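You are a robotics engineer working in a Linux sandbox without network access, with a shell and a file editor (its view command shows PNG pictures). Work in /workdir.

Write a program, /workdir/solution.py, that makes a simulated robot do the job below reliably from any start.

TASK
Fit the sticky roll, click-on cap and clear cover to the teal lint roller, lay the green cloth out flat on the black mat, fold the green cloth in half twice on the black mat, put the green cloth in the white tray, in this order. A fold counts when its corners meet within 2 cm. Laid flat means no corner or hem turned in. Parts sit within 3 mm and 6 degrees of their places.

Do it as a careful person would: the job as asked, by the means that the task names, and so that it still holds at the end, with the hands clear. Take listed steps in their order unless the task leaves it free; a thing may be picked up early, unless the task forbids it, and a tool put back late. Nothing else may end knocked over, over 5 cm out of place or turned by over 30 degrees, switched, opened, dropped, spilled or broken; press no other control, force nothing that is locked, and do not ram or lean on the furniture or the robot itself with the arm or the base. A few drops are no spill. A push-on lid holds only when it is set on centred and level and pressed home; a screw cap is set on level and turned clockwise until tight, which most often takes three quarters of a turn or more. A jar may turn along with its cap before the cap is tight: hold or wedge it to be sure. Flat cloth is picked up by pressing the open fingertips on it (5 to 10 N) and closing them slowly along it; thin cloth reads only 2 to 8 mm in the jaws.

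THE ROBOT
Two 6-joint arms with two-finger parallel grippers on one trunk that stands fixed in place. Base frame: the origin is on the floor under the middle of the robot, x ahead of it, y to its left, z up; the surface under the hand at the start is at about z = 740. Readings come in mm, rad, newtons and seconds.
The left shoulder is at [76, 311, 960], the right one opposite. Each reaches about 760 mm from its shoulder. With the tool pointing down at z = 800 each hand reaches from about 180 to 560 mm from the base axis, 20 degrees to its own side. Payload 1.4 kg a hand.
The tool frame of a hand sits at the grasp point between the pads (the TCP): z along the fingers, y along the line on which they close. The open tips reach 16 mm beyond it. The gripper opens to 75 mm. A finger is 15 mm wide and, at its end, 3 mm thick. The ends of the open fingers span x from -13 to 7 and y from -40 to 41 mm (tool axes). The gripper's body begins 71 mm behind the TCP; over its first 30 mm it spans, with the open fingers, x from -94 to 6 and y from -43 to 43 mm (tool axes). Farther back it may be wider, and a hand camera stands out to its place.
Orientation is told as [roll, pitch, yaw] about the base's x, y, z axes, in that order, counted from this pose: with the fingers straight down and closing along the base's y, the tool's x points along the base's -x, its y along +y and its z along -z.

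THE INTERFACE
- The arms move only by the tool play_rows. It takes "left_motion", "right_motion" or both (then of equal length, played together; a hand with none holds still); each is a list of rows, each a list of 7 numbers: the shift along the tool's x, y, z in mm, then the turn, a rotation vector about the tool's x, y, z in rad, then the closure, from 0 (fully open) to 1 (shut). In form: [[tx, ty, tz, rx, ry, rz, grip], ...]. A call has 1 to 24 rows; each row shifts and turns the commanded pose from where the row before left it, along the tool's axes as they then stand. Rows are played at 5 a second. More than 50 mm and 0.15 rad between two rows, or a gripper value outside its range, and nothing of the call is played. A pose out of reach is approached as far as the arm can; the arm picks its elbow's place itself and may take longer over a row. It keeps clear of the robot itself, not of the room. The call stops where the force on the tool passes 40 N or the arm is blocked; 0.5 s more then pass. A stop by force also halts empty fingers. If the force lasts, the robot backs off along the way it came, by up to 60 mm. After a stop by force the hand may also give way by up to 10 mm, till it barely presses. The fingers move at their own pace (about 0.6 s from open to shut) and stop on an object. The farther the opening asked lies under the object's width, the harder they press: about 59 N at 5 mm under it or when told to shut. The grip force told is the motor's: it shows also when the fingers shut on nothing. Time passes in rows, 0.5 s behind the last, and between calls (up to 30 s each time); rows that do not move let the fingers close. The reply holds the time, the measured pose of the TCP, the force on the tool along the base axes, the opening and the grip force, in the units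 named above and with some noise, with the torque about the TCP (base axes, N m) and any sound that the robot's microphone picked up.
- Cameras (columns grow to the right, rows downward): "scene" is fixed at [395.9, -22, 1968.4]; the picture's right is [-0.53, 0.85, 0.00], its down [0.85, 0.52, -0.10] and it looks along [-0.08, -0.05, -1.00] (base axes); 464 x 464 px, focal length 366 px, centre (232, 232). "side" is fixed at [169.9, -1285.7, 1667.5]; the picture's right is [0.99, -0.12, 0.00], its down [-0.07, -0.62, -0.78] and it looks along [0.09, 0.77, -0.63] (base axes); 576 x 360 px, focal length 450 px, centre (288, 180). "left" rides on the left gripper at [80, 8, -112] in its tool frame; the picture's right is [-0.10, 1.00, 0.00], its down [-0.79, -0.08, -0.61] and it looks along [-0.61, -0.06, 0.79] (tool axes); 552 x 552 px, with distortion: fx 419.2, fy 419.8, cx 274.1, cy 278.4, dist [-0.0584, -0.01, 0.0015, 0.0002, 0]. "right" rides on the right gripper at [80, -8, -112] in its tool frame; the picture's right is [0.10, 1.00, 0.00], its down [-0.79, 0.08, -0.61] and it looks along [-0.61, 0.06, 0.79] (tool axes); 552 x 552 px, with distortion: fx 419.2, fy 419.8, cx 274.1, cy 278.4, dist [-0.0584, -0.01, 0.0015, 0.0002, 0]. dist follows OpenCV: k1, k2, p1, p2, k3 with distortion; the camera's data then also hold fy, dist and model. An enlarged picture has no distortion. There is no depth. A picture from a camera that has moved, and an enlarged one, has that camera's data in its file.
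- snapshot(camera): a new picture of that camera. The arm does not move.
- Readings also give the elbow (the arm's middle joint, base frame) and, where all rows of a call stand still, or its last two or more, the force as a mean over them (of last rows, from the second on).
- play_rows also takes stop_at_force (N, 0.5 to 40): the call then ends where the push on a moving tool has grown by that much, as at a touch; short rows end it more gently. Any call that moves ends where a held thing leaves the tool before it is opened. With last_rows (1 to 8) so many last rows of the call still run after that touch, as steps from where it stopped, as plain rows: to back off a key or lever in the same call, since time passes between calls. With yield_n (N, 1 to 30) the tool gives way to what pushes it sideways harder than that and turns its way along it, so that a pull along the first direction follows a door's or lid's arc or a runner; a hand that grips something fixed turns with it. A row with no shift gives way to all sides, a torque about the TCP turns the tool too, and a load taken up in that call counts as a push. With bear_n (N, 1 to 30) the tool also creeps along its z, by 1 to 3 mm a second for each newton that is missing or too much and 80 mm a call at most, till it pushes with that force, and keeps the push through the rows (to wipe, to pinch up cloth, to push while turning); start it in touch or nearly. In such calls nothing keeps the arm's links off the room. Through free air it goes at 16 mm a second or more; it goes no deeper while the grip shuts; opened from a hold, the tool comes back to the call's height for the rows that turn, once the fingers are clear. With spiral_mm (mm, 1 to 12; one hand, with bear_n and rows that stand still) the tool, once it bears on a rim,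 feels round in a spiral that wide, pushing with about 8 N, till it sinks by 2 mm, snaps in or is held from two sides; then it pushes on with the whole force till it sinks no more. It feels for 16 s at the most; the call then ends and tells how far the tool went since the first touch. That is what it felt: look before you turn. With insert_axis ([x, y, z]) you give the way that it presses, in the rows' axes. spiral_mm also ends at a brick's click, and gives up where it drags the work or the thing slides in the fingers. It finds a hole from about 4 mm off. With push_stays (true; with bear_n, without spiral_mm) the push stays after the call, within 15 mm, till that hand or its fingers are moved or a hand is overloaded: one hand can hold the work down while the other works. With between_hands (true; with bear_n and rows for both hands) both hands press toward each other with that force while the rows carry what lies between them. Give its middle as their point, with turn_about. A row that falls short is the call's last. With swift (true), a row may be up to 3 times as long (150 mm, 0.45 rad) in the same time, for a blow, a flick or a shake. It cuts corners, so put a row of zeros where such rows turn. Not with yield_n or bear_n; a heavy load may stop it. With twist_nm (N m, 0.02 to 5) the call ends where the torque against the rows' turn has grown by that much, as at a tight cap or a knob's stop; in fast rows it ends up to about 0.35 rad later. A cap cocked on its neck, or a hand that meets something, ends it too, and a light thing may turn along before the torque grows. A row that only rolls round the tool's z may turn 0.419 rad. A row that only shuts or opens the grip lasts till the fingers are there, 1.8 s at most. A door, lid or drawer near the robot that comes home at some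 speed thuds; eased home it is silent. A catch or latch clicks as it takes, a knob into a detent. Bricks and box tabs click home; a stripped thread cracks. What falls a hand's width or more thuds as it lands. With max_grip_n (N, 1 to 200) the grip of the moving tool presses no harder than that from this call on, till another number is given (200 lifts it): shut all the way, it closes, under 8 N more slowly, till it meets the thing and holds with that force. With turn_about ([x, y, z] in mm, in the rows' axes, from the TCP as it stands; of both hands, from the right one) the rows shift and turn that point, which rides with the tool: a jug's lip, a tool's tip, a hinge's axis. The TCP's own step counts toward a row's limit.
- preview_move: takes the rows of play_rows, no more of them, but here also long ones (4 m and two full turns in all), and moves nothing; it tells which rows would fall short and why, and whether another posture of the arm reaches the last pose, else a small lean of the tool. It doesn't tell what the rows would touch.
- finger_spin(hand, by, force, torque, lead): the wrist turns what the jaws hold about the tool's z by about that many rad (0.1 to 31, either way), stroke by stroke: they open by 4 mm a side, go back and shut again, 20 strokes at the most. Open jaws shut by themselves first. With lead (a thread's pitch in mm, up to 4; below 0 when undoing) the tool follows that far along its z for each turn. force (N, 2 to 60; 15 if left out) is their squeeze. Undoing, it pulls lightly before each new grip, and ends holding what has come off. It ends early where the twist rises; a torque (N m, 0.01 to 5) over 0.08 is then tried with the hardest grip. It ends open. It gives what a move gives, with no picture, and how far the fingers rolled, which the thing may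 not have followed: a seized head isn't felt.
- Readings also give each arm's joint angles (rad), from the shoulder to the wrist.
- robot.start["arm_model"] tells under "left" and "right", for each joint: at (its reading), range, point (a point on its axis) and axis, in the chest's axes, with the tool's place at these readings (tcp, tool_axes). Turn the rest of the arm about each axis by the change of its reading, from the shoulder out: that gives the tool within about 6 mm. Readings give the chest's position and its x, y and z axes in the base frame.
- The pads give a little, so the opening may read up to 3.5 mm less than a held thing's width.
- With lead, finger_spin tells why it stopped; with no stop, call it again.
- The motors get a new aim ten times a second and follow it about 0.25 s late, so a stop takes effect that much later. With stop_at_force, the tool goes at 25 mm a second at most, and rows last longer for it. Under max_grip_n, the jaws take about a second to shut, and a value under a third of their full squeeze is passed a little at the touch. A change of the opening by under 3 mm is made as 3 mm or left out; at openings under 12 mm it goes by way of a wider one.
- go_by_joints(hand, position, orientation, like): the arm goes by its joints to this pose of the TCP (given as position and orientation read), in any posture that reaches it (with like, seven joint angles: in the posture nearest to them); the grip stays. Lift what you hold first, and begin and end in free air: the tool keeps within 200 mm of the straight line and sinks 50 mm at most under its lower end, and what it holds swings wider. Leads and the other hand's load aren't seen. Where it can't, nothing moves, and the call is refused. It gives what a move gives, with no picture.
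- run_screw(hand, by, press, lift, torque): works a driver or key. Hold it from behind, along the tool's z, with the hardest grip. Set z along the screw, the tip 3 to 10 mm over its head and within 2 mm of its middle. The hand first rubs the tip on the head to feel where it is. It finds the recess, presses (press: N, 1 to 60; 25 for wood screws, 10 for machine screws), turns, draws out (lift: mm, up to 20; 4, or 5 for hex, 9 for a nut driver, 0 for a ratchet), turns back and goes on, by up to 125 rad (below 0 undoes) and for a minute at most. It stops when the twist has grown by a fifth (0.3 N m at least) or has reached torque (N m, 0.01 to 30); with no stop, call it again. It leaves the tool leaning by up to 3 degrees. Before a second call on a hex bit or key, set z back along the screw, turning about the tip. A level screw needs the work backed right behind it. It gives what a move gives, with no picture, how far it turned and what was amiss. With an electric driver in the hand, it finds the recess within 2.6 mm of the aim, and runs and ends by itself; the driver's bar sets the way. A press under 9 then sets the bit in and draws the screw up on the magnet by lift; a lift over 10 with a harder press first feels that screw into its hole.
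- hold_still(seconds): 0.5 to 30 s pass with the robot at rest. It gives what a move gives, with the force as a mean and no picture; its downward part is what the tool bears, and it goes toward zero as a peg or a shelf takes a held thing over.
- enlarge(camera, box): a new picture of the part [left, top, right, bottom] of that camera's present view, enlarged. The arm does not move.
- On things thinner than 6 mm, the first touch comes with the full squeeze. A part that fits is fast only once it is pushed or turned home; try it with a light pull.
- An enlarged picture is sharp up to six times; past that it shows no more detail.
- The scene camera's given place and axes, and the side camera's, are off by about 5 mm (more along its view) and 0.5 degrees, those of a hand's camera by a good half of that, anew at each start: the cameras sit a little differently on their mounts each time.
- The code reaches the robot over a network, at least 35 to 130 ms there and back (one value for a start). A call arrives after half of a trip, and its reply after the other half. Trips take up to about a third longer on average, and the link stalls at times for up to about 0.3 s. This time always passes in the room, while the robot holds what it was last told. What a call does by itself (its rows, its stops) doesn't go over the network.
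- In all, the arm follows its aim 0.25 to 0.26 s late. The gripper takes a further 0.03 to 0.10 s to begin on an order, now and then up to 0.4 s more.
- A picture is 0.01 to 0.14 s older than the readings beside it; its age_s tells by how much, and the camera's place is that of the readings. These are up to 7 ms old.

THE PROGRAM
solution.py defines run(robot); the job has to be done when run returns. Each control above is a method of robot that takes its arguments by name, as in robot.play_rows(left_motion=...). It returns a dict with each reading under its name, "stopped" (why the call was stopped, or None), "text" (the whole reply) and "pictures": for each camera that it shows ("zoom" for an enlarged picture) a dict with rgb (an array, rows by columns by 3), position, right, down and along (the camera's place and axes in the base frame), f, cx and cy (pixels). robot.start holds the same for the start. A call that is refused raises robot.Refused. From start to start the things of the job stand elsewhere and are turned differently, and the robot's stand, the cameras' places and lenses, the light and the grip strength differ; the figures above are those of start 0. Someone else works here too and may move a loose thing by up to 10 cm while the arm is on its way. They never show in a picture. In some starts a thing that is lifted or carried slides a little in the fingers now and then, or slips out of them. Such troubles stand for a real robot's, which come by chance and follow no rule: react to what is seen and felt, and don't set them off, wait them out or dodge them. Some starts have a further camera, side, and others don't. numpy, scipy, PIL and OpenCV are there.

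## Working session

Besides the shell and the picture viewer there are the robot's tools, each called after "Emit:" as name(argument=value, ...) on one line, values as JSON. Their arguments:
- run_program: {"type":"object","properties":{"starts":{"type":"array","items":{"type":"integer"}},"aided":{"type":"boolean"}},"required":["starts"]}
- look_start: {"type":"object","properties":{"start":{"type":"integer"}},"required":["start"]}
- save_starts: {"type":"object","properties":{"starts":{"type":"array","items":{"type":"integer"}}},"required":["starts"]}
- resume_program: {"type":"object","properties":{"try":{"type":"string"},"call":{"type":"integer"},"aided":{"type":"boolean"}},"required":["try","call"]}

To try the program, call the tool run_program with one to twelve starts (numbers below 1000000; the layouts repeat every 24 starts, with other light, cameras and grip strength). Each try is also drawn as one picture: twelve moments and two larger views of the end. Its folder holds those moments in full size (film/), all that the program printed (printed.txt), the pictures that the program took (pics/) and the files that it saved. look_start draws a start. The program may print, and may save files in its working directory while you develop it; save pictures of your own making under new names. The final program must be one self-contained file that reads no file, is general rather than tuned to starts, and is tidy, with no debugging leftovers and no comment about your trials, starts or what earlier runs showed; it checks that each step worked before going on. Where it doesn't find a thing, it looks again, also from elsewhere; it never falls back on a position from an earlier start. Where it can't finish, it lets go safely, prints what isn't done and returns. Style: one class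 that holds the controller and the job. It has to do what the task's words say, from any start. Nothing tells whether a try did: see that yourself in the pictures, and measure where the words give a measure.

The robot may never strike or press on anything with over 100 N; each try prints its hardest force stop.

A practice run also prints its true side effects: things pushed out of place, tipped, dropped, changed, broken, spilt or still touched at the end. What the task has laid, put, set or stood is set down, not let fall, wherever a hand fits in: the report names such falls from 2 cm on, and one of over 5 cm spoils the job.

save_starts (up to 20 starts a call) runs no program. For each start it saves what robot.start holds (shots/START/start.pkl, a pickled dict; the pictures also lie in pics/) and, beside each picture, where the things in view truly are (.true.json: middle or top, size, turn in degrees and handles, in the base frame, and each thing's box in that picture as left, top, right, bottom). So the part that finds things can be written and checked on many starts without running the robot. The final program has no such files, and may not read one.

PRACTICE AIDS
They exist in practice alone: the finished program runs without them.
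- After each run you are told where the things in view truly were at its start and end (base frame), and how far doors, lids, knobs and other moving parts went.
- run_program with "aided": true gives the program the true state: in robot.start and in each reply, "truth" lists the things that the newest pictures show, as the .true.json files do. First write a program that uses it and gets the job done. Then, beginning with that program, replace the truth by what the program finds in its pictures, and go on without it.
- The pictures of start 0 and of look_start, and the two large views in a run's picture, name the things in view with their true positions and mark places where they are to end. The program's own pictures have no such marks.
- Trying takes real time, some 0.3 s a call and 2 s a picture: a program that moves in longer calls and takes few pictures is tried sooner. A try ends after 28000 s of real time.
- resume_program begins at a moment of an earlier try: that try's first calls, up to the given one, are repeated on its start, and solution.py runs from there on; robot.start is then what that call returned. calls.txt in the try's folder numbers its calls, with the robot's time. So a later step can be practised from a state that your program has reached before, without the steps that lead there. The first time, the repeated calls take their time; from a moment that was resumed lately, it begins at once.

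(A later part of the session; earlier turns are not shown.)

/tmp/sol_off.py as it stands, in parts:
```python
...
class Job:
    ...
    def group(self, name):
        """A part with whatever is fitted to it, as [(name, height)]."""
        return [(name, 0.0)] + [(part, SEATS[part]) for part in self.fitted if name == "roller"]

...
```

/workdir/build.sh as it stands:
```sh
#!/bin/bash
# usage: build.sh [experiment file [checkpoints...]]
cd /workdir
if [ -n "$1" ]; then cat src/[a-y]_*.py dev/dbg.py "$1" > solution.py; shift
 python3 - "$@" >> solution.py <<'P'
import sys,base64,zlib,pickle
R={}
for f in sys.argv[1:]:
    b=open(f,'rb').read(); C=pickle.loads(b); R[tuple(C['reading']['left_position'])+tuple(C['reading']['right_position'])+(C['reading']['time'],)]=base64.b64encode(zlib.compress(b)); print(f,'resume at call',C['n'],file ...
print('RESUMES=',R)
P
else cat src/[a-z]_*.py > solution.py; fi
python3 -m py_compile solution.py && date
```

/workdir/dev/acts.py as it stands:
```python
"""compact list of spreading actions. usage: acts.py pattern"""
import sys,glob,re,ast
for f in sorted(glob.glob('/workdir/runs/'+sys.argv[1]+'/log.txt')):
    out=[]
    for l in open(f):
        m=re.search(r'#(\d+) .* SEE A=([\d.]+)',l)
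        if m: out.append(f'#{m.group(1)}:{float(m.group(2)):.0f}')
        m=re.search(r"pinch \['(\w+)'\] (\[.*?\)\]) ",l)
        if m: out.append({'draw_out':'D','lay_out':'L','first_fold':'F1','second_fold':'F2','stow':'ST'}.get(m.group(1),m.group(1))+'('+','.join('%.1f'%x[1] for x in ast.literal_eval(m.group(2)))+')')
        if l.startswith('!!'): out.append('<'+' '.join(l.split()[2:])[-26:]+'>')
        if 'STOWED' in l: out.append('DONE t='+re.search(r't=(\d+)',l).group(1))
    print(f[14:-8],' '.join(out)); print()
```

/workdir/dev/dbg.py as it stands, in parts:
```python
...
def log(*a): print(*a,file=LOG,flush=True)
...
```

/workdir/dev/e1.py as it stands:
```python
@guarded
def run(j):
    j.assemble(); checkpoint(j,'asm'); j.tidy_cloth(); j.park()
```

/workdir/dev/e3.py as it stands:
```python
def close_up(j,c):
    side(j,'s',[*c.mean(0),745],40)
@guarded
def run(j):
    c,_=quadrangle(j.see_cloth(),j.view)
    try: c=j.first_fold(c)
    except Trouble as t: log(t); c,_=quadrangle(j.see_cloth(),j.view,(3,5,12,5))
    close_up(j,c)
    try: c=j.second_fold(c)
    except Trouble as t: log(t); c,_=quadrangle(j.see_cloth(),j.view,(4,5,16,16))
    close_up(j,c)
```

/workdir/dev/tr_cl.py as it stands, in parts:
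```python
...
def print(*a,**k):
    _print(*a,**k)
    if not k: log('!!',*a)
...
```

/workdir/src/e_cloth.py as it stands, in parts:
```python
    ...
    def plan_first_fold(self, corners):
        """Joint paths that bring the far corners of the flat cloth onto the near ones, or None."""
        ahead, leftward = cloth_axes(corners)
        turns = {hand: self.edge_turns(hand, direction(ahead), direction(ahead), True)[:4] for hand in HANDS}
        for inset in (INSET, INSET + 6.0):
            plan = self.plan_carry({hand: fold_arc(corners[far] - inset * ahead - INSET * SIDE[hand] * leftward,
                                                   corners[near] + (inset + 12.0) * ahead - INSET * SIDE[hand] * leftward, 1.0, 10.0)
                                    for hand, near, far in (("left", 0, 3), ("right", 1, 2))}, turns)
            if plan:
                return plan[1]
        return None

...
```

```bash
cd /workdir; cat src/b_parts.py; sed -n '110,362p' src/a_head.py | grep -n "^def \|^    \"\"\"" | cut -c1-170
```

```text
# ---------------------------------------------------------------- round parts

# Profiles from foot to top as (radius, height, whether the ring there shows as an edge).
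PROFILES = {
    "roller": np.array([(0, 0, 0), (34, 0, 0), (34, 6, 1), (14, 14, 0), (11, 30, 0), (13, 62, 0), (27.5, 66, 0),
                        (27.5, 73, 1), (26.5, 74, 0), (17, 74, 0), (17, 171, 1), (14, 174, 1), (8, 174, 0),
                        (8, 182.3, 1), (6.8, 183.5, 0), (0, 183.5, 0)]),
    "roll": np.array([(0, 0, 0), (24, 0, 1), (24, 100, 1), (18, 100, 1), (0, 100, 0)], float),
    "cap": np.array([(0, 0, 0), (21, 0, 1), (21, 11.5, 0), (19.5, 13, 0), (0, 13, 0)]),
    "cover": np.array([(0, 0, 0), (27.5, 0, 1), (27.5, 5.5, 1), (27.5, 118.4, 1), (25.9, 120, 1), (0, 120, 0)])}
# Where each part is held: its width and the height there, and the point of the tool that goes to its axis.
GRIPS = {"roller": (34.0, 150.0, (-3, 0, 0)), "roll": (48.0, 70.0, (-3, 0, 0)),
         "cap": (42.0, 8.0, (-1, 0, 12)), "cover": (55.0, 88.0, (-3, 0, 0))}
SEATS = {"roll": 74.0, "cap": 175.0, "cover": 74.0}  # height of each part's foot on the roller


def part_height(name):
    return PROFILES[name][-1, 1]


def part_radius(name):
    return PROFILES[name][:, 0].max()


def standing(place, height=0.0, yaw=0.0):
    """The pose of an upright part whose foot is so high over a place."""
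    return make_pose(place + height * UP, turn(2, yaw))


def on_table(points):
    return np.insert(np.asarray(points, float)[..., :2], 2, TABLE, axis=-1)


def around(place, radius, low, high):
    """The corners of an upright box about a place, between two heights over the table."""
    return np.array([[place[0] + x, place[1] + y, TABLE + z]
                     for x in (-radius, radius) for y in (-radius, radius) for z in (low, high)])


def part_spheres(name):
    """Small spheres (x, y, z, radius) that line a part's surface."""
    radii, heights, _ = PROFILES[name].T
    levels = np.linspace(6.5, heights[-1] - 6.5, int(heights[-1] / 25) + 1)
    angles = np.linspace(0, 2 * np.pi, 8, endpoint=False)
    return np.array([[radius * np.cos(angle), radius * np.sin(angle), z, 6.5]
                     for z, radius in zip(levels, np.interp(levels, heights, radii) - 5.0) for angle in angles])


def nominal_holds(name):
    """Ways to hold an upright part, as poses of the tool in the part's frame."""
    _, height, pad = GRIPS[name]
    poses = tool_pose([0.0, 0.0, height], 0.0, deg(np.arange(10, 71, 5)))
    return shifted(poses, -poses[:, :3, :3] @ pad)


def body_outline(profile, eye):
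    """Points and tangents of the edges of a round body that face an eye, in the body's frame."""
    radii, heights, shows = profile.T
    widening, rise = np.diff(radii), np.diff(heights)
    distance, facing = np.hypot(eye[0], eye[1]), np.arctan2(eye[1], eye[0])
    points, tangents = [], []
    for i in range(1, len(profile) - 1):
        angles = np.linspace(-np.pi, np.pi, int(2.5 * radii[i]), endpoint=False)
        below, above = (rise[k] * (distance * np.cos(angles) - radii[i]) > widening[k] * (eye[2] - heights[i])
                        for k in (i - 1, i))
        angles = angles[(below != above) | (below & (shows[i] > 0))] + facing
        flat = np.column_stack([np.cos(angles), np.sin(angles), 0 * angles])
        points.append(radii[i] * flat + heights[i] * UP)
        tangents.append(np.cross(UP, flat))
        if rise[i] > 5.0 and widening[i] == 0 and distance > radii[i]:
            levels = np.arange(heights[i] + 1.5, heights[i + 1], 2.5)
            for angle in facing + np.arccos(radii[i] / distance) * np.array([-1, 1]):
                points.append(radii[i] * np.array([np.cos(angle), np.sin(angle), 0]) + np.outer(levels, UP))
                tangents.append(np.tile(UP, (len(levels), 1)))
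    return np.vstack(points), np.vstack(tangents)


def hidden(points, eye, name, pose):
    """Which points a part hides from an eye."""
    lengths = np.arange(3.0, 220.0, 3.0)[:, None, None]
    probes = transform(np.linalg.inv(pose), points + lengths * unit(eye - points))
    radii = np.interp(probes[..., 2], PROFILES[name][:, 1], PROFILES[name][:, 0], left=0, right=0)
    return np.any(np.hypot(probes[..., 0], probes[..., 1]) < radii - 0.3, axis=0)


def seen_outline(view, group, pose, blockers=()):
    """The visible edges of parts stacked as [(name, height)], in the frame of the group."""
    eye = transform(np.linalg.inv(pose), [view["pose"][:3, 3]])[0]
    solids = [(name, make_pose(height * UP, np.eye(3))) for name, height in group]
    outlines = [body_outline(PROFILES[name], eye - height * UP) for name, height in group]
    points = np.vstack([outline[0] + height * UP for outline, (_, height) in zip(outlines, group)])
    tangents = np.vstack([outline[1] for outline in outlines])
    seen = in_sight(view["mask"], project(view, transform(pose, points)), 8)
    for name, place in solids + [(name, np.linalg.inv(pose) @ place) for name, place in blockers]:
        if name != "cover":
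            seen &= ~hidden(points, eye, name, place)
    return points[seen], tangents[seen]


def edge_normals(view, pose, points, tangents):
    return outward_normals(view, transform(pose, points), tangents @ pose[:3, :3].T, np.zeros(3))


def lookup(image, pixels):
    pixels = (pixels - 0.5).astype(np.float32)
    return cv2.remap(image, pixels[..., 0], pixels[..., 1], cv2.INTER_LINEAR, borderMode=cv2.BORDER_REPLICATE)


def edge_field(image, blur):
    """For each pixel how clearly an edge runs through it, as cosine and sine of twice its direction."""
    smooth = np.log(cv2.GaussianBlur(image.astype(np.float32), (0, 0), 1.3) + 12.0)
    down, across = np.gradient(smooth, axis=(0, 1))
    strength = np.sum(across ** 2 + down ** 2, axis=2, keepdims=True) + 0.012 ** 2
    field = np.dstack([np.sum(across ** 2 - down ** 2, axis=2), np.sum(2 * across * down, axis=2)]) / strength
    return cv2.GaussianBlur(field, (0, 0), blur)


def best_match(view, outline, pose, candidates, blur):
    """Of several poses near a given one, that whose outline follows the picture's edges best."""
    points, tangents = (part[::max(1, len(part) // 120)] for part in outline)
    x, y = edge_normals(view, pose, points, tangents)[1].T
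    field = lookup(edge_field(view["rgb"], blur), project(view, transform(candidates, points)))
    return candidates[np.sum(field * np.column_stack([x * x - y * y, 2 * x * y]), axis=(1, 2)).argmax()]


def nearest_edges(image, pixels, normals, reach):
    """The clear change of colour that is nearest to each pixel along its normal, and whether there is one."""
    steps = np.arange(-reach - 1.5, reach + 1.75, 0.5)
    sideways = normals[:, None, ::-1] * [1, -1]
    profile = np.mean([lookup(image, pixels[:, None] + steps[:, None] * normals[:, None] + offset * sideways)
                       for offset in (-2, 0, 2)], axis=0)
    slope = np.linalg.norm(profile[:, 4:] - profile[:, :-4], axis=2) / (profile.mean(axis=(1, 2))[:, None] + 20.0)
    before, top, after = slope[:, :-2], slope[:, 1:-1], slope[:, 2:]
    worth = np.where((top >= before) & (top > after), top / (top + 0.15) * np.exp(-(steps[3:-3] / reach) ** 2), 0.0)
    at = np.arange(len(pixels)), worth.argmax(axis=1)
    fine = (before[at] - after[at]) / (2 * np.minimum(before[at] - 2 * top[at] + after[at], -1e-9))
    return pixels + (steps[3:-3][at[1]] + 0.5 * fine)[:, None] * normals, (worth[at] > 0) & (top[at] > 0.03)


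def fit_body(view, group, pose, spread, search=(), pivot=0.0, blockers=()):
    """The pose of stacked parts that fits the picture's edges, and the share of their outline that is found.

    `spread` tells how far the given pose may be off in each shift and turn about a point of the axis,
    and how far the body may be squeezed along its y; `search` lists (index into these, values) to try first.
    """
    lift = make_pose(pivot * UP, np.eye(3))
    outline = seen_outline(view, group, pose, blockers)
    if len(outline[0]) < 25:
        return pose, 0.0
    scale = view["f"] / np.linalg.norm(transform(pose, outline[0]).mean(axis=0) - view["pose"][:3, 3])
    if search:
        grids = np.meshgrid(*[values for _, values in search])
        changes = np.zeros((grids[0].size, 6))
        changes[:, [index for index, _ in search]] = np.column_stack([grid.ravel() for grid in grids])
        candidates = pose @ lift @ small_pose(changes) @ np.linalg.inv(lift)
        pose = best_match(view, outline, pose, candidates, max(1.0, 0.5 * scale))
    image, start, scaled = cv2.GaussianBlur(view["rgb"].astype(np.float32), (0, 0), 0.8), pose @ lift, np.zeros(7)

    def moved(values):
        squeeze = np.diag(1.0 + values[6] * spread[6] * np.array([1, -1, 0, 0]))
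        return start @ small_pose((values * spread)[:6]) @ squeeze @ np.linalg.inv(lift)

    def misfits(values):
        return np.sum((project(view, transform(moved(values), points)) - places) * normals, axis=1) * found

    for reach in (2.0, 1.2, 0.8):
        points, tangents = seen_outline(view, group, moved(scaled), blockers)
        if len(points) < 25:
            return pose, 0.0
        pixels, normals = edge_normals(view, moved(scaled), points, tangents)
        places, found = nearest_edges(image, pixels, normals, max(3, round(reach * scale)))
        noise, weight = max(1.0, 0.6 * reach * scale), np.sqrt(min(1.0, 60 / len(points)))
        scaled = robust_fit(lambda values: weight * misfits(values) / noise, scaled, rounds=2, soft=0.6 * weight)
    return moved(np.append(scaled[:6], 0.0)), np.mean(found & (np.abs(misfits(scaled)) < max(0.8, 0.4 * scale)))




# ---------------------------------------------------------------- finding things

# Colours as the logarithms of red and of blue over green, with how far each may be off.
TINTS = {"roller": (-0.75, 0.03, 0.35), "roll": (0.2, -0.2, 0.22), "cap": (0.64, -0.74, 0.3),
         "cover": (-0.05, 0.01, 0.05), "cloth": (-0.5, -0.65, 0.4)}
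LANDMARKS = {"roller": (34.0, 6.0), "roll": (24.0, 100.0), "cap": (21.0, 12.0), "cover": (27.5, 119.0)}  # rings


def chroma(image):
    logs = np.log(cv2.GaussianBlur(image.astype(np.float32), (0, 0), 1.0) + 6.0)
    return logs[..., [0, 2]] - logs[..., 1:2]


def tinted(image, cast, name):
    """Which pixels have the colour of a thing."""
    return np.linalg.norm(chroma(image) - cast - TINTS[name][:2], axis=2) < TINTS[name][2]


def spot_standing(view, name, low, high, count=4):
    """The likeliest places of an upright part: rings of its size and colour."""
    (radius, height), step = LANDMARKS[name], 1.5
    plan = plan_image(view, low, high, TABLE + height, step)
    rows, columns = np.mgrid[-26:27, -26:27] * step
    distance, twice = np.hypot(rows, columns), 2 * np.arctan2(rows, columns)
    ring, disc = np.exp(-((distance - radius) / step) ** 2), 1.0 * (distance < radius)
    field = edge_field(plan, 0.8)
    score = sum(cv2.filter2D(field[..., i], -1, ring * wave(twice) / ring.sum()) for i, wave in enumerate((np.cos, np.sin)))
    colour = cv2.filter2D(tinted(plan, view["cast"], name).astype(np.float32), -1, disc / disc.sum())
    score = np.maximum(score, 0) * np.minimum(colour, 0.4)
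    peaks = np.argwhere((score == ndimage.maximum_filter(score, 15)) & (score > 0.04))
    return on_table(low + step * peaks[np.argsort(-score[tuple(peaks.T)])])[:count]
2:def transform(pose, points):
6:def rotation_between(start, end):
7:    """The rotation vector from one pose to another, in the axes of the first."""
11:def blend(start, end, fractions):
12:    """Poses on the straight way between two poses."""
18:def along_polyline(corners, fractions):
19:    """Points at given fractions of each side of an open polyline, with the sides' directions."""
25:def resampled(path, count):
26:    """A path with so many points, spread evenly over those that it has."""
31:def robust_fit(misfits, start, rounds=4, soft=1.5):
32:    """Parameters that make the misfits small, outliers aside; each is expected to be 0 +- 1."""
47:def arm_base(hand):
51:def bearing(hand, place):
52:    """The direction in which an arm reaches for a place."""
57:def arm_chain(hand, joints):
58:    """Tool pose, the places of base, shoulder, elbow, wrist pitch and wrist, and the joint axes."""
72:def forward(hand, joints):
76:def inverse(hand, pose):
77:    """Joint angles for tool poses; a pose out of reach gives a stretched elbow."""
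94:def jacobian(hand, joints):
95:    """Shift of the TCP for each radian of each joint, one row a joint."""
100:def sag(hand, joints):
101:    """How far the arm's weight turns each link away from its motor."""
112:def base_error(hand, shift_and_turn):
113:    """The motion that takes an arm from its nominal place to its true one."""
118:def hand_spheres(width):
119:    """The gripper with its camera as spheres (x, y, z, radius) in the tool frame."""
130:def arm_spheres(hand, joints, in_hand):
131:    """Centres and radii of spheres that cover the arm and those given in the tool frame."""
144:def camera_pose(picture):
149:def project(view, points, pose=None):
150:    """Pixel places of points; those behind the camera come out far off the picture."""
157:def rays(view, pixels):
162:def at_height(view, pixels, z):
163:    """The points at height z that are seen at these pixels."""
168:def sample(image, pixels, outside=np.nan):
172:def brightness(view, blur=1.0):
176:def plan_image(view, low, high, z, step):
177:    """The picture drawn on the level plane at height z; rows run along x, columns along y."""
184:def outward_normals(view, points, tangents, outward):
185:    """Pixel places of outline points, and the outline's outward normals in the picture."""
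193:def rising_edges(image, pixels, normals, reach, least, share=0.0):
194:    """The first rise of `image` along each normal that has a share of the steepest one there.
197:    """
211:def finger_outline(width):
212:    """Points on the outline of both fingers in the tool frame, with tangents and outward ways."""
221:def mat_outline(mat, count=40):
222:    """Points on the edge of a mat given as (x, y, yaw), with tangents and outward ways."""
229:def gripper_mask(view, width):
230:    """The pixels of a hand camera's picture that its own gripper may cover."""
241:def in_sight(mask, pixels, border=4):
242:    """Which pixels lie in the picture and off the mask."""
249:def blobs(mask, least):
250:    """The connected patches of a mask that have at least so many pixels, largest first."""
```

```bash
cd /workdir; cat dev/tr_asm.py dev/tr_cl.py dev/e3.py > dev/exp_c.py; ./build.sh dev/exp_c.py runs/034_start23/ck_see225.pkl; python3 dev/dry.py 035_start23 227 249 274 2>&1 | cut -c1-150 | grep -v "carry\|farthest" | head -20; cat dev/tr_asm.py dev/tr_cl.py dev/e1.py > dev/exp_c.py; ./build.sh dev/exp_c.py; tail -3 solution.py
```

```text
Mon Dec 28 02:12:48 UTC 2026
#225 t=392 r=1 SEE A=98.9 sides [310, 313, 318, 317] stray 4.3 [[317, -233, 756], [624, -240, 750], [627, 79, 742], [313, 76, 750]] open 0.99 top 756
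#232 t=403 r=1  pinch ['first_fold'] [('l', 3, [576, 89, 670], [-69, 34]), ('r', 3, [578, -238, 681], [61, 24])] [[317, -233, 756], [624, -240, 750], 
#240 t=413 r=1  targets {'left': [360, 86], 'right': [344, -244]}
#241 t=414 r=1    opened [[317, -233, 756], [624, -240, 750], [627, 79, 742], [313, 76, 750]] open 0.99 top 756
#244 t=418 r=1  smoothed [[317, -233, 756], [624, -240, 750], [627, 79, 742], [313, 76, 750]] open 0.99 top 756
#246 t=425 r=1 SEE A=49.1 sides [319, 152, 321, 156] stray 4.8 [[317, -233, 756], [624, -240, 750], [627, 79, 742], [313, 76, 750]] open 0.99 top 756
   gaps [np.float64(0.0), np.float64(11.349094430126755)] over [-0.  4.]
#246 t=425 r=2 FOLD1 [318, 152, 320, 156]
checkpoint f1 at call 246
#254 t=436 r=3  pinch ['second_fold'] [('r', 3, [379, 42, 695], [-2, 7])] [[317, -233, 756], [624, -240, 750], [627, 79, 742], [313, 76, 750]] open 0.
#259 t=444 r=3  targets {'right': [377, -164]}
#260 t=445 r=3    opened [[317, -233, 756], [624, -240, 750], [627, 79, 742], [313, 76, 750]] open 0.99 top 756
#263 t=449 r=3  smoothed [[317, -233, 756], [624, -240, 750], [627, 79, 742], [313, 76, 750]] open 0.99 top 756
#269 t=458 r=9  patted [[317, -233, 756], [624, -240, 750], [627, 79, 742], [313, 76, 750]] open 0.99 top 756
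#270 t=463 r=9 SEE A=25.2 sides [165, 150, 157, 163] stray 5.8 [[317, -233, 756], [624, -240, 750], [627, 79, 742], [313, 76, 750]] open 0.99 top 756
   gaps [np.float64(0.0), np.float64(20.678396393742815)] over -0.005173260027978248
the corners do not meet after the second fold
#270 t=463 r=10 SEE A=25.2 sides [165, 150, 157, 163] stray 5.8 [[317, -233, 756], [624, -240, 750], [627, 79, 742], [313, 76, 750]] open 0.99 top 756
 cpu 9.58370041847229
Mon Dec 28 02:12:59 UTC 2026
def run(j):
    j.assemble(); checkpoint(j,'asm'); j.tidy_cloth(); j.park()
RESUMES= {}runs/034_start23/ck_see225.pkl resume at call 225
```

```bash
cd /workdir; sed -i 's/True)\[:4\] for hand in HANDS}/True)[:4] * [1, 1, 4] for hand in HANDS}/' src/e_cloth.py; cat dev/tr_asm.py dev/tr_cl.py dev/e1.py > dev/exp_c.py; ./build.sh dev/exp_c.py
```

```text
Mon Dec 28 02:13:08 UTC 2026
```

Emit:
run_program(starts=[50,51,55,59,61,62], aided=true)

```text
start 50: the program ran to its end; ended at 578 s after 307 calls; force stops 0; side effects: none; picture: runs/040_start50/film.png
truly, at the start (base frame, mm): teal lint roller middle [485.0, 203.0, 832.0], turned 127.0 degrees; sticky roll middle [593.0, 225.0, 790.0], turned -106.0 degrees; clear cover middle [513.0, 314.0, 800.0], turned -78.0 degrees; click-on cap middle [681.0, 181.0, 746.0], turned -32.0 degrees; green cloth middle [346.0, 246.0, 764.0], its own corners [[261.0, 278.0, 743.0], [340.0, 206.0, 741.0], [277.0, 197.0, 757.0], [433.0, 373.0, 745.0]], 22% lying open; black mat top [475.0, -105.0, 740.0], turned -90.0 degrees; cloth tray top [385.0, -485.0, 744.0], turned -90.0 degrees
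truly, at the end (base frame, mm): teal lint roller middle [417.0, 538.0, 832.0], turned 174.0 degrees; sticky roll middle [418.0, 538.0, 864.0], turned -48.0 degrees; clear cover middle [419.0, 538.0, 874.0], turned -28.0 degrees; click-on cap middle [417.0, 538.0, 921.0], turned 15.0 degrees; green cloth middle [384.0, -488.0, 754.0], its own corners [[317.0, -570.0, 750.0], [305.0, -562.0, 747.0], [304.0, -557.0, 751.0], [317.0, -573.0, 753.0]], 27% lying open; black mat top [475.0, -105.0, 740.0], turned -90.0 degrees; cloth tray top [385.0, -485.0, 744.0], turned -90.0 degrees; white tray middle [385.0, -485.0, 752.0], turned -90.0 degrees

start 51: the program ran to its end; ended at 771 s after 388 calls; force stops 0; side effects: none; picture: runs/040_start51/film.png
truly, at the start (base frame, mm): teal lint roller middle [495.0, 329.0, 832.0], turned -89.0 degrees; sticky roll middle [578.0, 298.0, 790.0], turned -163.0 degrees; clear cover middle [637.0, 213.0, 800.0], turned -152.0 degrees; click-on cap middle [460.0, 213.0, 746.0], turned 173.0 degrees; green cloth middle [336.0, 345.0, 762.0], its own corners [[248.0, 387.0, 745.0], [332.0, 299.0, 742.0], [273.0, 286.0, 769.0], [427.0, 469.0, 744.0]], 23% lying open; black mat top [475.0, -55.0, 740.0], turned -90.0 degrees; cloth tray top [385.0, -435.0, 744.0], turned -90.0 degrees
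truly, at the end (base frame, mm): teal lint roller middle [323.0, 646.0, 832.0], turned -40.0 degrees; sticky roll middle [323.0, 646.0, 864.0], turned -94.0 degrees; clear cover middle [323.0, 647.0, 874.0], turned -74.0 degrees; click-on cap middle [323.0, 646.0, 921.0], turned -119.0 degrees; green cloth middle [387.0, -446.0, 756.0], its own corners [[305.0, -514.0, 750.0], [302.0, -512.0, 761.0], [301.0, -516.0, 758.0], [312.0, -517.0, 751.0]], 25% lying open; black mat top [475.0, -55.0, 740.0], turned -90.0 degrees; cloth tray top [385.0, -435.0, 744.0], turned -90.0 degrees; white tray middle [385.0, -435.0, 752.0], turned -90.0 degrees
Trouble: the fingers missed the cloth
Trouble: the fingers missed the cloth
Trouble: the fingers missed the cloth
Trouble: the fingers missed the cloth

start 55: the program ran to its end; ended at 623 s after 347 calls; force stops 0; side effects: none; picture: runs/040_start55/film.png
truly, at the start (base frame, mm): teal lint roller middle [426.0, 212.0, 832.0], turned -102.0 degrees; sticky roll middle [699.0, 214.0, 790.0], turned -99.0 degrees; clear cover middle [478.0, 319.0, 800.0], turned 89.0 degrees; click-on cap middle [589.0, 167.0, 746.0], turned -170.0 degrees; green cloth middle [298.0, 323.0, 763.0], its own corners [[213.0, 367.0, 758.0], [284.0, 287.0, 742.0], [217.0, 294.0, 761.0], [384.0, 453.0, 743.0]], 22% lying open; black mat top [425.0, -105.0, 740.0], turned -90.0 degrees; cloth tray top [335.0, -485.0, 744.0], turned -90.0 degrees
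truly, at the end (base frame, mm): teal lint roller middle [311.0, 660.0, 832.0], turned -33.0 degrees; sticky roll middle [310.0, 660.0, 864.0], turned -25.0 degrees; clear cover middle [310.0, 660.0, 874.0], turned 153.0 degrees; click-on cap middle [311.0, 660.0, 921.0], turned -105.0 degrees; green cloth middle [330.0, -487.0, 755.0], its own corners [[255.0, -567.0, 756.0], [254.0, -563.0, 753.0], [248.0, -553.0, 748.0], [260.0, -561.0, 761.0]], 26% lying open; black mat top [425.0, -105.0, 740.0], turned -90.0 degrees; cloth tray top [335.0, -485.0, 744.0], turned -90.0 degrees; white tray middle [335.0, -485.0, 752.0], turned -90.0 degrees

start 59: the program ran to its end; ended at 549 s after 307 calls; force stops 0; side effects: none; picture: runs/040_start59/film.png
truly, at the start (base frame, mm): teal lint roller middle [491.0, 156.0, 832.0], turned -5.0 degrees; sticky roll middle [377.0, 161.0, 790.0], turned -8.0 degrees; clear cover middle [666.0, 253.0, 800.0], turned -137.0 degrees; click-on cap middle [565.0, 199.0, 746.0], turned 2.0 degrees; green cloth middle [289.0, 289.0, 765.0], its own corners [[206.0, 331.0, 756.0], [280.0, 254.0, 742.0], [219.0, 246.0, 770.0], [374.0, 415.0, 743.0]], 22% lying open; black mat top [425.0, -105.0, 740.0], turned -90.0 degrees; cloth tray top [335.0, -485.0, 744.0], turned -90.0 degrees
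truly, at the end (base frame, mm): teal lint roller middle [404.0, 583.0, 832.0], turned 53.0 degrees; sticky roll middle [403.0, 584.0, 864.0], turned 70.0 degrees; clear cover middle [404.0, 584.0, 874.0], turned -71.0 degrees; click-on cap middle [404.0, 583.0, 921.0], turned 56.0 degrees; green cloth middle [331.0, -482.0, 755.0], its own corners [[261.0, -556.0, 752.0], [259.0, -555.0, 746.0], [254.0, -554.0, 759.0], [248.0, -555.0, 754.0]], 24% lying open; black mat top [425.0, -105.0, 740.0], turned -90.0 degrees; cloth tray top [335.0, -485.0, 744.0], turned -90.0 degrees; white tray middle [335.0, -485.0, 752.0], turned -90.0 degrees

start 61: the program ran to its end; ended at 1060 s after 519 calls; force stops 0; side effects: none; picture: runs/040_start61/film.png
truly, at the start (base frame, mm): teal lint roller middle [526.0, 257.0, 832.0], turned -102.0 degrees; sticky roll middle [539.0, 374.0, 790.0], turned -121.0 degrees; clear cover middle [552.0, 459.0, 800.0], turned -175.0 degrees; click-on cap middle [608.0, 214.0, 746.0], turned -87.0 degrees; green cloth middle [349.0, 347.0, 762.0], its own corners [[258.0, 377.0, 742.0], [349.0, 308.0, 742.0], [276.0, 302.0, 772.0], [446.0, 470.0, 744.0]], 24% lying open; black mat top [475.0, -55.0, 740.0], turned -90.0 degrees; cloth tray top [385.0, -435.0, 744.0], turned -90.0 degrees
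truly, at the end (base frame, mm): teal lint roller middle [350.0, 626.0, 832.0], turned -53.0 degrees; sticky roll middle [351.0, 625.0, 864.0], turned -123.0 degrees; clear cover middle [351.0, 625.0, 874.0], turned -126.0 degrees; click-on cap middle [350.0, 626.0, 921.0], turned -28.0 degrees; green cloth middle [381.0, -437.0, 755.0], its own corners [[304.0, -511.0, 762.0], [306.0, -514.0, 755.0], [313.0, -516.0, 753.0], [316.0, -520.0, 751.0]], 26% lying open; black mat top [475.0, -55.0, 740.0], turned -90.0 degrees; cloth tray top [385.0, -435.0, 744.0], turned -90.0 degrees; white tray middle [385.0, -435.0, 752.0], turned -90.0 degrees
Trouble: the fingers missed the cloth
Trouble: the corners do not meet after the first fold
Trouble: the corners do not meet after the second fold

start 62: the program ran to its end; ended at 645 s after 317 calls; force stops 0; side effects: none; picture: runs/040_start62/film.png
truly, at the start (base frame, mm): teal lint roller middle [535.0, 350.0, 832.0], turned -144.0 degrees; sticky roll middle [730.0, 166.0, 790.0], turned 23.0 degrees; clear cover middle [640.0, 122.0, 800.0], turned 41.0 degrees; click-on cap middle [521.0, 166.0, 746.0], turned 42.0 degrees; green cloth middle [342.0, 206.0, 764.0], its own corners [[272.0, 270.0, 756.0], [333.0, 157.0, 742.0], [292.0, 128.0, 784.0], [431.0, 328.0, 745.0]], 22% lying open; black mat top [475.0, -155.0, 740.0], turned -90.0 degrees; cloth tray top [385.0, -535.0, 744.0], turned -90.0 degrees
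truly, at the end (base frame, mm): teal lint roller middle [539.0, 350.0, 832.0], turned -144.0 degrees; sticky roll middle [540.0, 351.0, 864.0], turned 85.0 degrees; clear cover middle [540.0, 351.0, 874.0], turned 81.0 degrees; click-on cap middle [539.0, 350.0, 921.0], turned 66.0 degrees; green cloth middle [384.0, -546.0, 755.0], its own corners [[298.0, -615.0, 751.0], [297.0, -601.0, 760.0], [302.0, -618.0, 758.0], [308.0, -618.0, 752.0]], 25% lying open; black mat top [475.0, -155.0, 740.0], turned -90.0 degrees; cloth tray top [385.0, -535.0, 744.0], turned -90.0 degrees; white tray middle [385.0, -535.0, 752.0], turned -90.0 degrees
```

```bash
cd /workdir; python3 dev/acts.py '040*'; python3 dev/folds.py '040*' | cut -c1-200; grep -h "gaps\|Traceback\|^!!" runs/040*/log.txt | sed 's/np.float64//g' | cut -c1-150
```

```text
040_start50 #182:21 D(3.1) #196:63 L(3.5,4.2) #214:97 L(4.2,3.5) #232:100 F1(3.1,3.1) #257:50 F2(5.9) #283:26 ST(8.8) #307:25 DONE t=571

040_start51 #180:23 <e fingers missed the cloth> #192:23 <e fingers missed the cloth> #204:23 <e fingers missed the cloth> #216:23 <e fingers missed the cloth> #228:23 D(5.0) #242:37 L(4.7,7.8) #260:50 L(3.7,3.7) #278:67 L(3.4,3.7) #296:68 L(3.1,2.2) #314:98 F1(3.1,2.5) #339:50 F2(5.6) #364:25 ST(11.2) #388:24 DONE t=764

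040_start55 #229:22 D(3.6) #243:57 L(3.0,3.3) #261:91 L(3.0,2.3) #279:100 F1(3.0,3.3) #298:51 F2(12.9) #323:26 ST(8.2) #347:24 DONE t=616

040_start59 #182:20 D(2.1) #196:43 L(3.8,3.6) #214:68 L(3.1,4.2) #232:100 F1(2.9,3.4) #257:50 F2(8.6) #283:26 ST(6.3) #307:24 DONE t=542

040_start61 #185:24 <e fingers missed the cloth> #196:24 D(7.7) #210:31 L(6.4,3.7) #228:48 L(2.9,3.5) #246:88 L(3.1,2.6) #264:98 F1(2.4,2.2) #289:50 < meet after the first fold> #291:50 L(8.4,3.3) #311:53 L(5.1,3.3) #329:67 L(2.2,3.3) #347:99 F1(3.1,2.2) #372:50 F2(6.4) #398:26 <meet after the second fold> #400:26 D(3.3) #414:45 L(3.5,3.7) #432:84 L(3.1,3.3) #450:100 F1(3.1,2.6) #472:50 F2(6.4) #495:26 ST(8.6) #519:24 DONE t=1053

040_start62 #185:23 D(4.4) #199:46 D(4.4) #213:60 L(3.6,2.6) #231:80 L(3.2,4.0) #249:99 F1(2.6,2.2) #271:50 F2(8.2) #293:25 ST(8.8) #317:24 DONE t=638

040_start50 #257 F1 up-low [[-2, -9, 0], [10, -9, 7]] w [(3.1, [-87, 29]), (3.1, [88, 29])] drag [[0, 0], [4, -2]] A=50.2 sides [327, 159, 319, 153] stray 9.7 ok
040_start50 #283 F2 2D 14 3D 15 [[2, -1, 5], [-6, 4, 4], [4, -6, 9], [0, 3, 12]] w 5.9 A=25.8 sides [169, 156, 157, 162] stray 8.3 ok
040_start50 #307 ST 2D 21 3D 21 [[6, -4, 10], [-6, 4, 7], [-7, 8, 11], [6, -8, 13]] w 8.8 A=25.4 sides [165, 151, 163, 160] stray 11.2 ok
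040_start51 #339 F1 up-low [[-7, -11, 1], [12, -5, 8]] w [(3.1, [-88, 4]), (2.5, [90, 25])] drag [[6, 4], [3, -3]] A=49.8 sides [319, 155, 319, 158] stray 5.8 ok
040_start51 #364 F2 2D 10 3D 15 [[6, -2, 7], [-3, 2, 2], [-4, 0, 13], [0, 0, 16]] w 5.6 A=25.1 sides [160, 158, 159, 157] stray 6.5 ok
040_start51 #388 ST 2D 11 3D 15 [[0, 1, 10], [-3, 3, 21], [-4, -1, 18], [7, -2, 11]] w 11.2 A=23.7 sides [153, 149, 155, 160] stray 6.7 ok
040_start55 #298 F1 up-low [[-1, -9, 15], [2, -6, 6]] w [(3.0, [-89, 13]), (3.3, [90, 4])] drag [[2, 2], [6, -5]] A=51.1 sides [324, 159, 323, 158] stray 4.2 ok
040_start55 #323 F2 2D 16 3D 17 [[-4, 0, 7], [-5, 6, 4], [6, -6, 7], [3, 1, 18]] w 12.9 A=25.6 sides [165, 157, 158, 161] stray 7.7 ok
040_start55 #347 ST 2D 16 3D 19 [[1, -6, 16], [0, -2, 13], [-6, 8, 8], [6, 0, 21]] w 8.2 A=24.3 sides [159, 154, 156, 157] stray 5.1 ok
040_start59 #257 F1 up-low [[-8, -14, 2], [7, -8, 8]] w [(2.9, [-90, 13]), (3.4, [89, 5])] drag [[13, 8], [2, 2]] A=50.1 sides [329, 159, 318, 152] stray 6.2 ok
040_start59 #283 F2 2D 13 3D 15 [[-1, 0, 10], [-5, 6, 7], [0, -6, 15], [5, 1, 16]] w 8.6 A=25.7 sides [166, 156, 160, 161] stray 5.2 ok
040_start59 #307 ST 2D 13 3D 14 [[6, -1, 12], [4, 0, 6], [-2, 1, 19], [-8, 0, 14]] w 6.3 A=24.0 sides [144, 147, 169, 162] stray 8.7 ok
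040_start61 #289 F1 up-low [[-16, -22, 5], [11, -8, 11]] w [(2.4, [-88, 17]), (2.2, [90, 21])] drag [[6, -2], [16, -10]] A=50.5 sides [331, 158, 321, 154] stray 11.6 ok
040_start61 #372 F1 up-low [[-5, -15, 9], [9, -10, 14]] w [(3.1, [-86, 20]), (2.2, [90, 25])] drag [[2, 1], [6, -3]] A=49.9 sides [329, 158, 320, 150] stray 4.7 ok
040_start61 #398 F2 2D 26 3D 28 [[-4, -1, 11], [-11, 10, 2], [5, -5, 10], [11, -3, 14]] w 6.4 A=25.9 sides [165, 163, 162, 157] stray 9.0 ok
040_start61 #472 F1 up-low [[-4, -14, 9], [3, -5, -1]] w [(3.1, [-89, 16]), (2.6, [90, 16])] drag [[1, 1], [13, -6]] A=49.9 sides [323, 156, 318, 156] stray 5.3 ok
040_start61 #495 F2 2D 13 3D 14 [[6, -5, 6], [2, 0, 5], [-6, 2, 8], [-2, 3, 15]] w 6.4 A=25.5 sides [160, 161, 158, 160] stray 7.2 ok
040_start61 #519 ST 2D 15 3D 19 [[-6, 4, 22], [-4, 1, 15], [3, -1, 13], [6, -5, 11]] w 8.6 A=24.5 sides [150, 161, 157, 159] stray 4.3 ok
040_start62 #271 F1 up-low [[3, -9, 3], [10, -3, 4]] w [(2.6, [-87, 33]), (2.2, [90, 6])] drag [[2, 0], [4, -4]] A=50.5 sides [323, 158, 321, 156] stray 6.3 ok
040_start62 #293 F2 2D 13 3D 18 [[5, -2, 7], [-6, -3, 2], [2, -3, 12], [-2, 9, 15]] w 8.2 A=25.3 sides [160, 155, 159, 162] stray 3.7 ok
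040_start62 #317 ST 2D 20 3D 22 [[-3, -2, 11], [-4, 12, 20], [1, -5, 18], [7, -5, 12]] w 8.8 A=24.2 sides [160, 151, 153, 161] stray 5.1 ok
   gaps [(11.652413352393562), (8.477570306847461)] over [ 5.2 11.2]
   gaps [(0.0), (9.898975167789533)] over 6.474458730816324
   gaps [(0.0), (13.395867018594677)]
!! Trouble: the fingers missed the cloth
!! Trouble: the fingers missed the cloth
!! Trouble: the fingers missed the cloth
!! Trouble: the fingers missed the cloth
   gaps [(13.832336596220735), (13.445311122068926)] over [2.6 9.8]
   gaps [(0.0), (2.0779824080328044)] over 2.392491281190307
   gaps [(4.913982760750535), (0.0)]
   gaps [(7.4510653917827625), (0.0)] over [5.8 5. ]
   gaps [(0.0), (9.818821761269657)] over 5.510550887090317
   gaps [(0.0), (8.565631440569192)]
   gaps [(12.171900023945893), (5.175604154856002)] over [10.8  6.6]
   gaps [(0.0), (11.163704185440016)] over 4.6759855430766
   gaps [(0.0), (0.0)]
!! Trouble: the fingers missed the cloth
   gaps [(20.737200096500832), (10.76283548337587)] over [12.1  2.1]
!! Trouble: the corners do not meet after the first fold
   gaps [(14.120131275900437), (5.354519336415457)] over [6.5 4.9]
   gaps [(5.465048805626945), (19.249895193970342)] over 2.8622679276272227
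!! Trouble: the corners do not meet after the second fold
   gaps [(13.131609675082217), (7.297688730277933)] over [4.9 3.8]
   gaps [(0.0), (8.675833871277217)] over -2.423289162795176
   gaps [(0.0), (0.0)]
   gaps [(12.080252398084355), (10.413726764950269)] over [ 0.1 11.7]
   gaps [(9.961908396589655), (12.529482931655739)] over -5.23740851085735
   gaps [(0.0), (14.573065117544502)]
```

```bash
cd /workdir; cat > dev/stow.py <<'E'
import sys,glob,re,ast,numpy as np
for f in sorted(sum([glob.glob('/workdir/runs/'+p+'/log.txt') for p in sys.argv[1:]],[])):
    L=open(f).read().split('\n'); ks=[k for k,l in enumerate(L) if "pinch ['stow']" in l]
    for k in ks:
        rows=[[l for l in L[:k] if ' SEE ' in l][-1]]+[l for l in L[k:k+12] if 'open' in l][:6]
        C=[np.array(ast.literal_eval(re.search(r'(\[\[[-\d, \[\]]+\]\]) open',l).group(1)),float) for l in rows]; o=np.argsort(C[0][:,2]); print(f[14:-8],re.search(r"\('r', [\d.]+",L[k]).group(0))
        R=np.array([[1,1],[-1,1]])/2**.5
        for l,c in zip(rows,C):
            c=c[o]; d=(c[:,:2]-c[:,:2].mean(0))@R.T
            if 'carry' in l or 'SEE' in l and l is not rows[0]: continue
            print('   ',l.split()[3][:7].ljust(8),'inward',d[:,0].round().astype(int),'across',d[:,1].round().astype(int),'z',(c[:,2]-740).astype(int))
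E
python3 dev/stow.py '040*' '035*' '034_start[126]*' '033*'
```

```text
033_start1 ('r', 9.0
    SEE      inward [ 2 -1 -4  4] across [ 0  5 -4 -1] z [ 2  5 10 13]
    pinch    inward [ 5 -2 -6  3] across [-2  2  0  0] z [23 21 39 41]
    release  inward [ 4 -2 -4  2] across [-8  1  2  6] z [14 14 20 21]
034_start12 ('r', 8.4
    SEE      inward [ 0 -2 -2  4] across [ 1  5 -7  1] z [ 2 11 13 16]
    pinch    inward [-3 -4  0  6] across [-1  5 -5  1] z [15 22 27 43]
    release  inward [-4 -3  1  6] across [ 0 -4 -4  8] z [ 9 29 33 40]
034_start23 ('r', 8.2
    SEE      inward [-10  -1  -5  16] across [-4  3 -7  8] z [ 9 10 13 37]
    pinch    inward [-13   2  -6  16] across [-2 -2  3  1] z [14 23 38 36]
    release  inward [ -6   3 -10  13] across [-11   3  -1   8] z [20 29 44 45]
034_start6 ('r', 7.6
    SEE      inward [ 0  0 -9  9] across [-9  1 -2 10] z [ 4  6  8 17]
    pinch    inward [-2 -1 -5  7] across [ 0 -3  3  1] z [ 5 21 23 27]
    release  inward [ 1 -2 -7  7] across [-10  -2   2  11] z [ 6  9 10 19]
035_start23 ('r', 9.8
    SEE      inward [-5  0 -6 11] across [-7  6 -8  8] z [ 6  8 12 17]
    pinch    inward [-2 -1 -6  9] across [-1  4 -4  2] z [24 22 36 29]
    release  inward [-2 -3 -4  9] across [-3  2 -8  9] z [13 16 18 22]
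    patted   inward [-2 -3 -4  9] across [-3  1 -9 10] z [ 8 11 13 18]
040_start50 ('r', 8.8
    SEE      inward [-1  1 -1  2] across [ 7 -2 -7  2] z [ 4  5  9 12]
    pinch    inward [ 2 -2  0  0] across [-6  2 -1  5] z [ 2 14 13 26]
    release  inward [-2  1 -1  1] across [ 7 -6 -8  8] z [ 6 10 13 15]
    patted   inward [-2  1 -1  1] across [  7  -8 -10  11] z [ 7 10 13 11]
040_start51 ('r', 11.2
    SEE      inward [ 0  3 -3  0] across [ 4 -5  2 -1] z [ 2  7 13 16]
    pinch    inward [-1  0 -3  4] across [ 0 -5  3  2] z [15 13 32 33]
    release  inward [ 1  4 -4  0] across [-1 -6  2  5] z [13 17 26 29]
    patted   inward [ 1  3 -4  0] across [ 1 -7  2  4] z [10 11 18 21]
040_start55 ('r', 8.2
    SEE      inward [ 1  0 -3  3] across [ 8 -9  3 -2] z [ 4  7  7 18]
    pinch    inward [-1 -2 -4  8] across [ 1 -8  8 -1] z [ 9 22 17 37]
    release  inward [ 0 -3 -2  5] across [10 -4  0 -6] z [11 25 22 34]
    patted   inward [ 1 -4 -2  4] across [10 -5 -1 -4] z [ 8 16 13 21]
040_start59 ('r', 6.3
    SEE      inward [ 1 -1 -4  4] across [ 7  0 -5 -3] z [ 7 10 15 16]
    pinch    inward [-1  0 -2  3] across [ 1 -1 -2  2] z [ 7 14 28 39]
    release  inward [ 2  3 -4 -1] across [-2 -4  4  2] z [ 6 13 15 24]
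    patted   inward [ 2  3 -5  0] across [-2 -5  5  2] z [ 6 12 14 19]
040_start61 ('r', 8.6
    SEE      inward [ 1  0 -2  1] across [-1 -7  5  3] z [ 5  6  8 15]
    pinch    inward [-1  0  1  1] across [-1 -3  3  2] z [ 7 16 27 39]
    release  inward [ 0  1 -1  0] across [-7 -4  4  7] z [11 23 32 39]
    patted   inward [ 1  2 -2 -1] across [-8 -3  4  7] z [11 13 15 22]
040_start62 ('r', 8.8
    SEE      inward [-6  2 -1  5] across [ 2 -5 -4  7] z [ 2  7 12 15]
    pinch    inward [-6  1 -2  8] across [ 1 -2 -4  5] z [12 17 25 27]
    release  inward [-4  2 -3  6] across [ 2 -8 -4  9] z [12 16 24 23]
    patted   inward [-4  1 -3  5] across [ 1 -8 -4 11] z [11 12 18 20]
```

```bash
cd /workdir; python3 dev/fdata.py second_fold,stow 6 040
```

```text
(no output)
```

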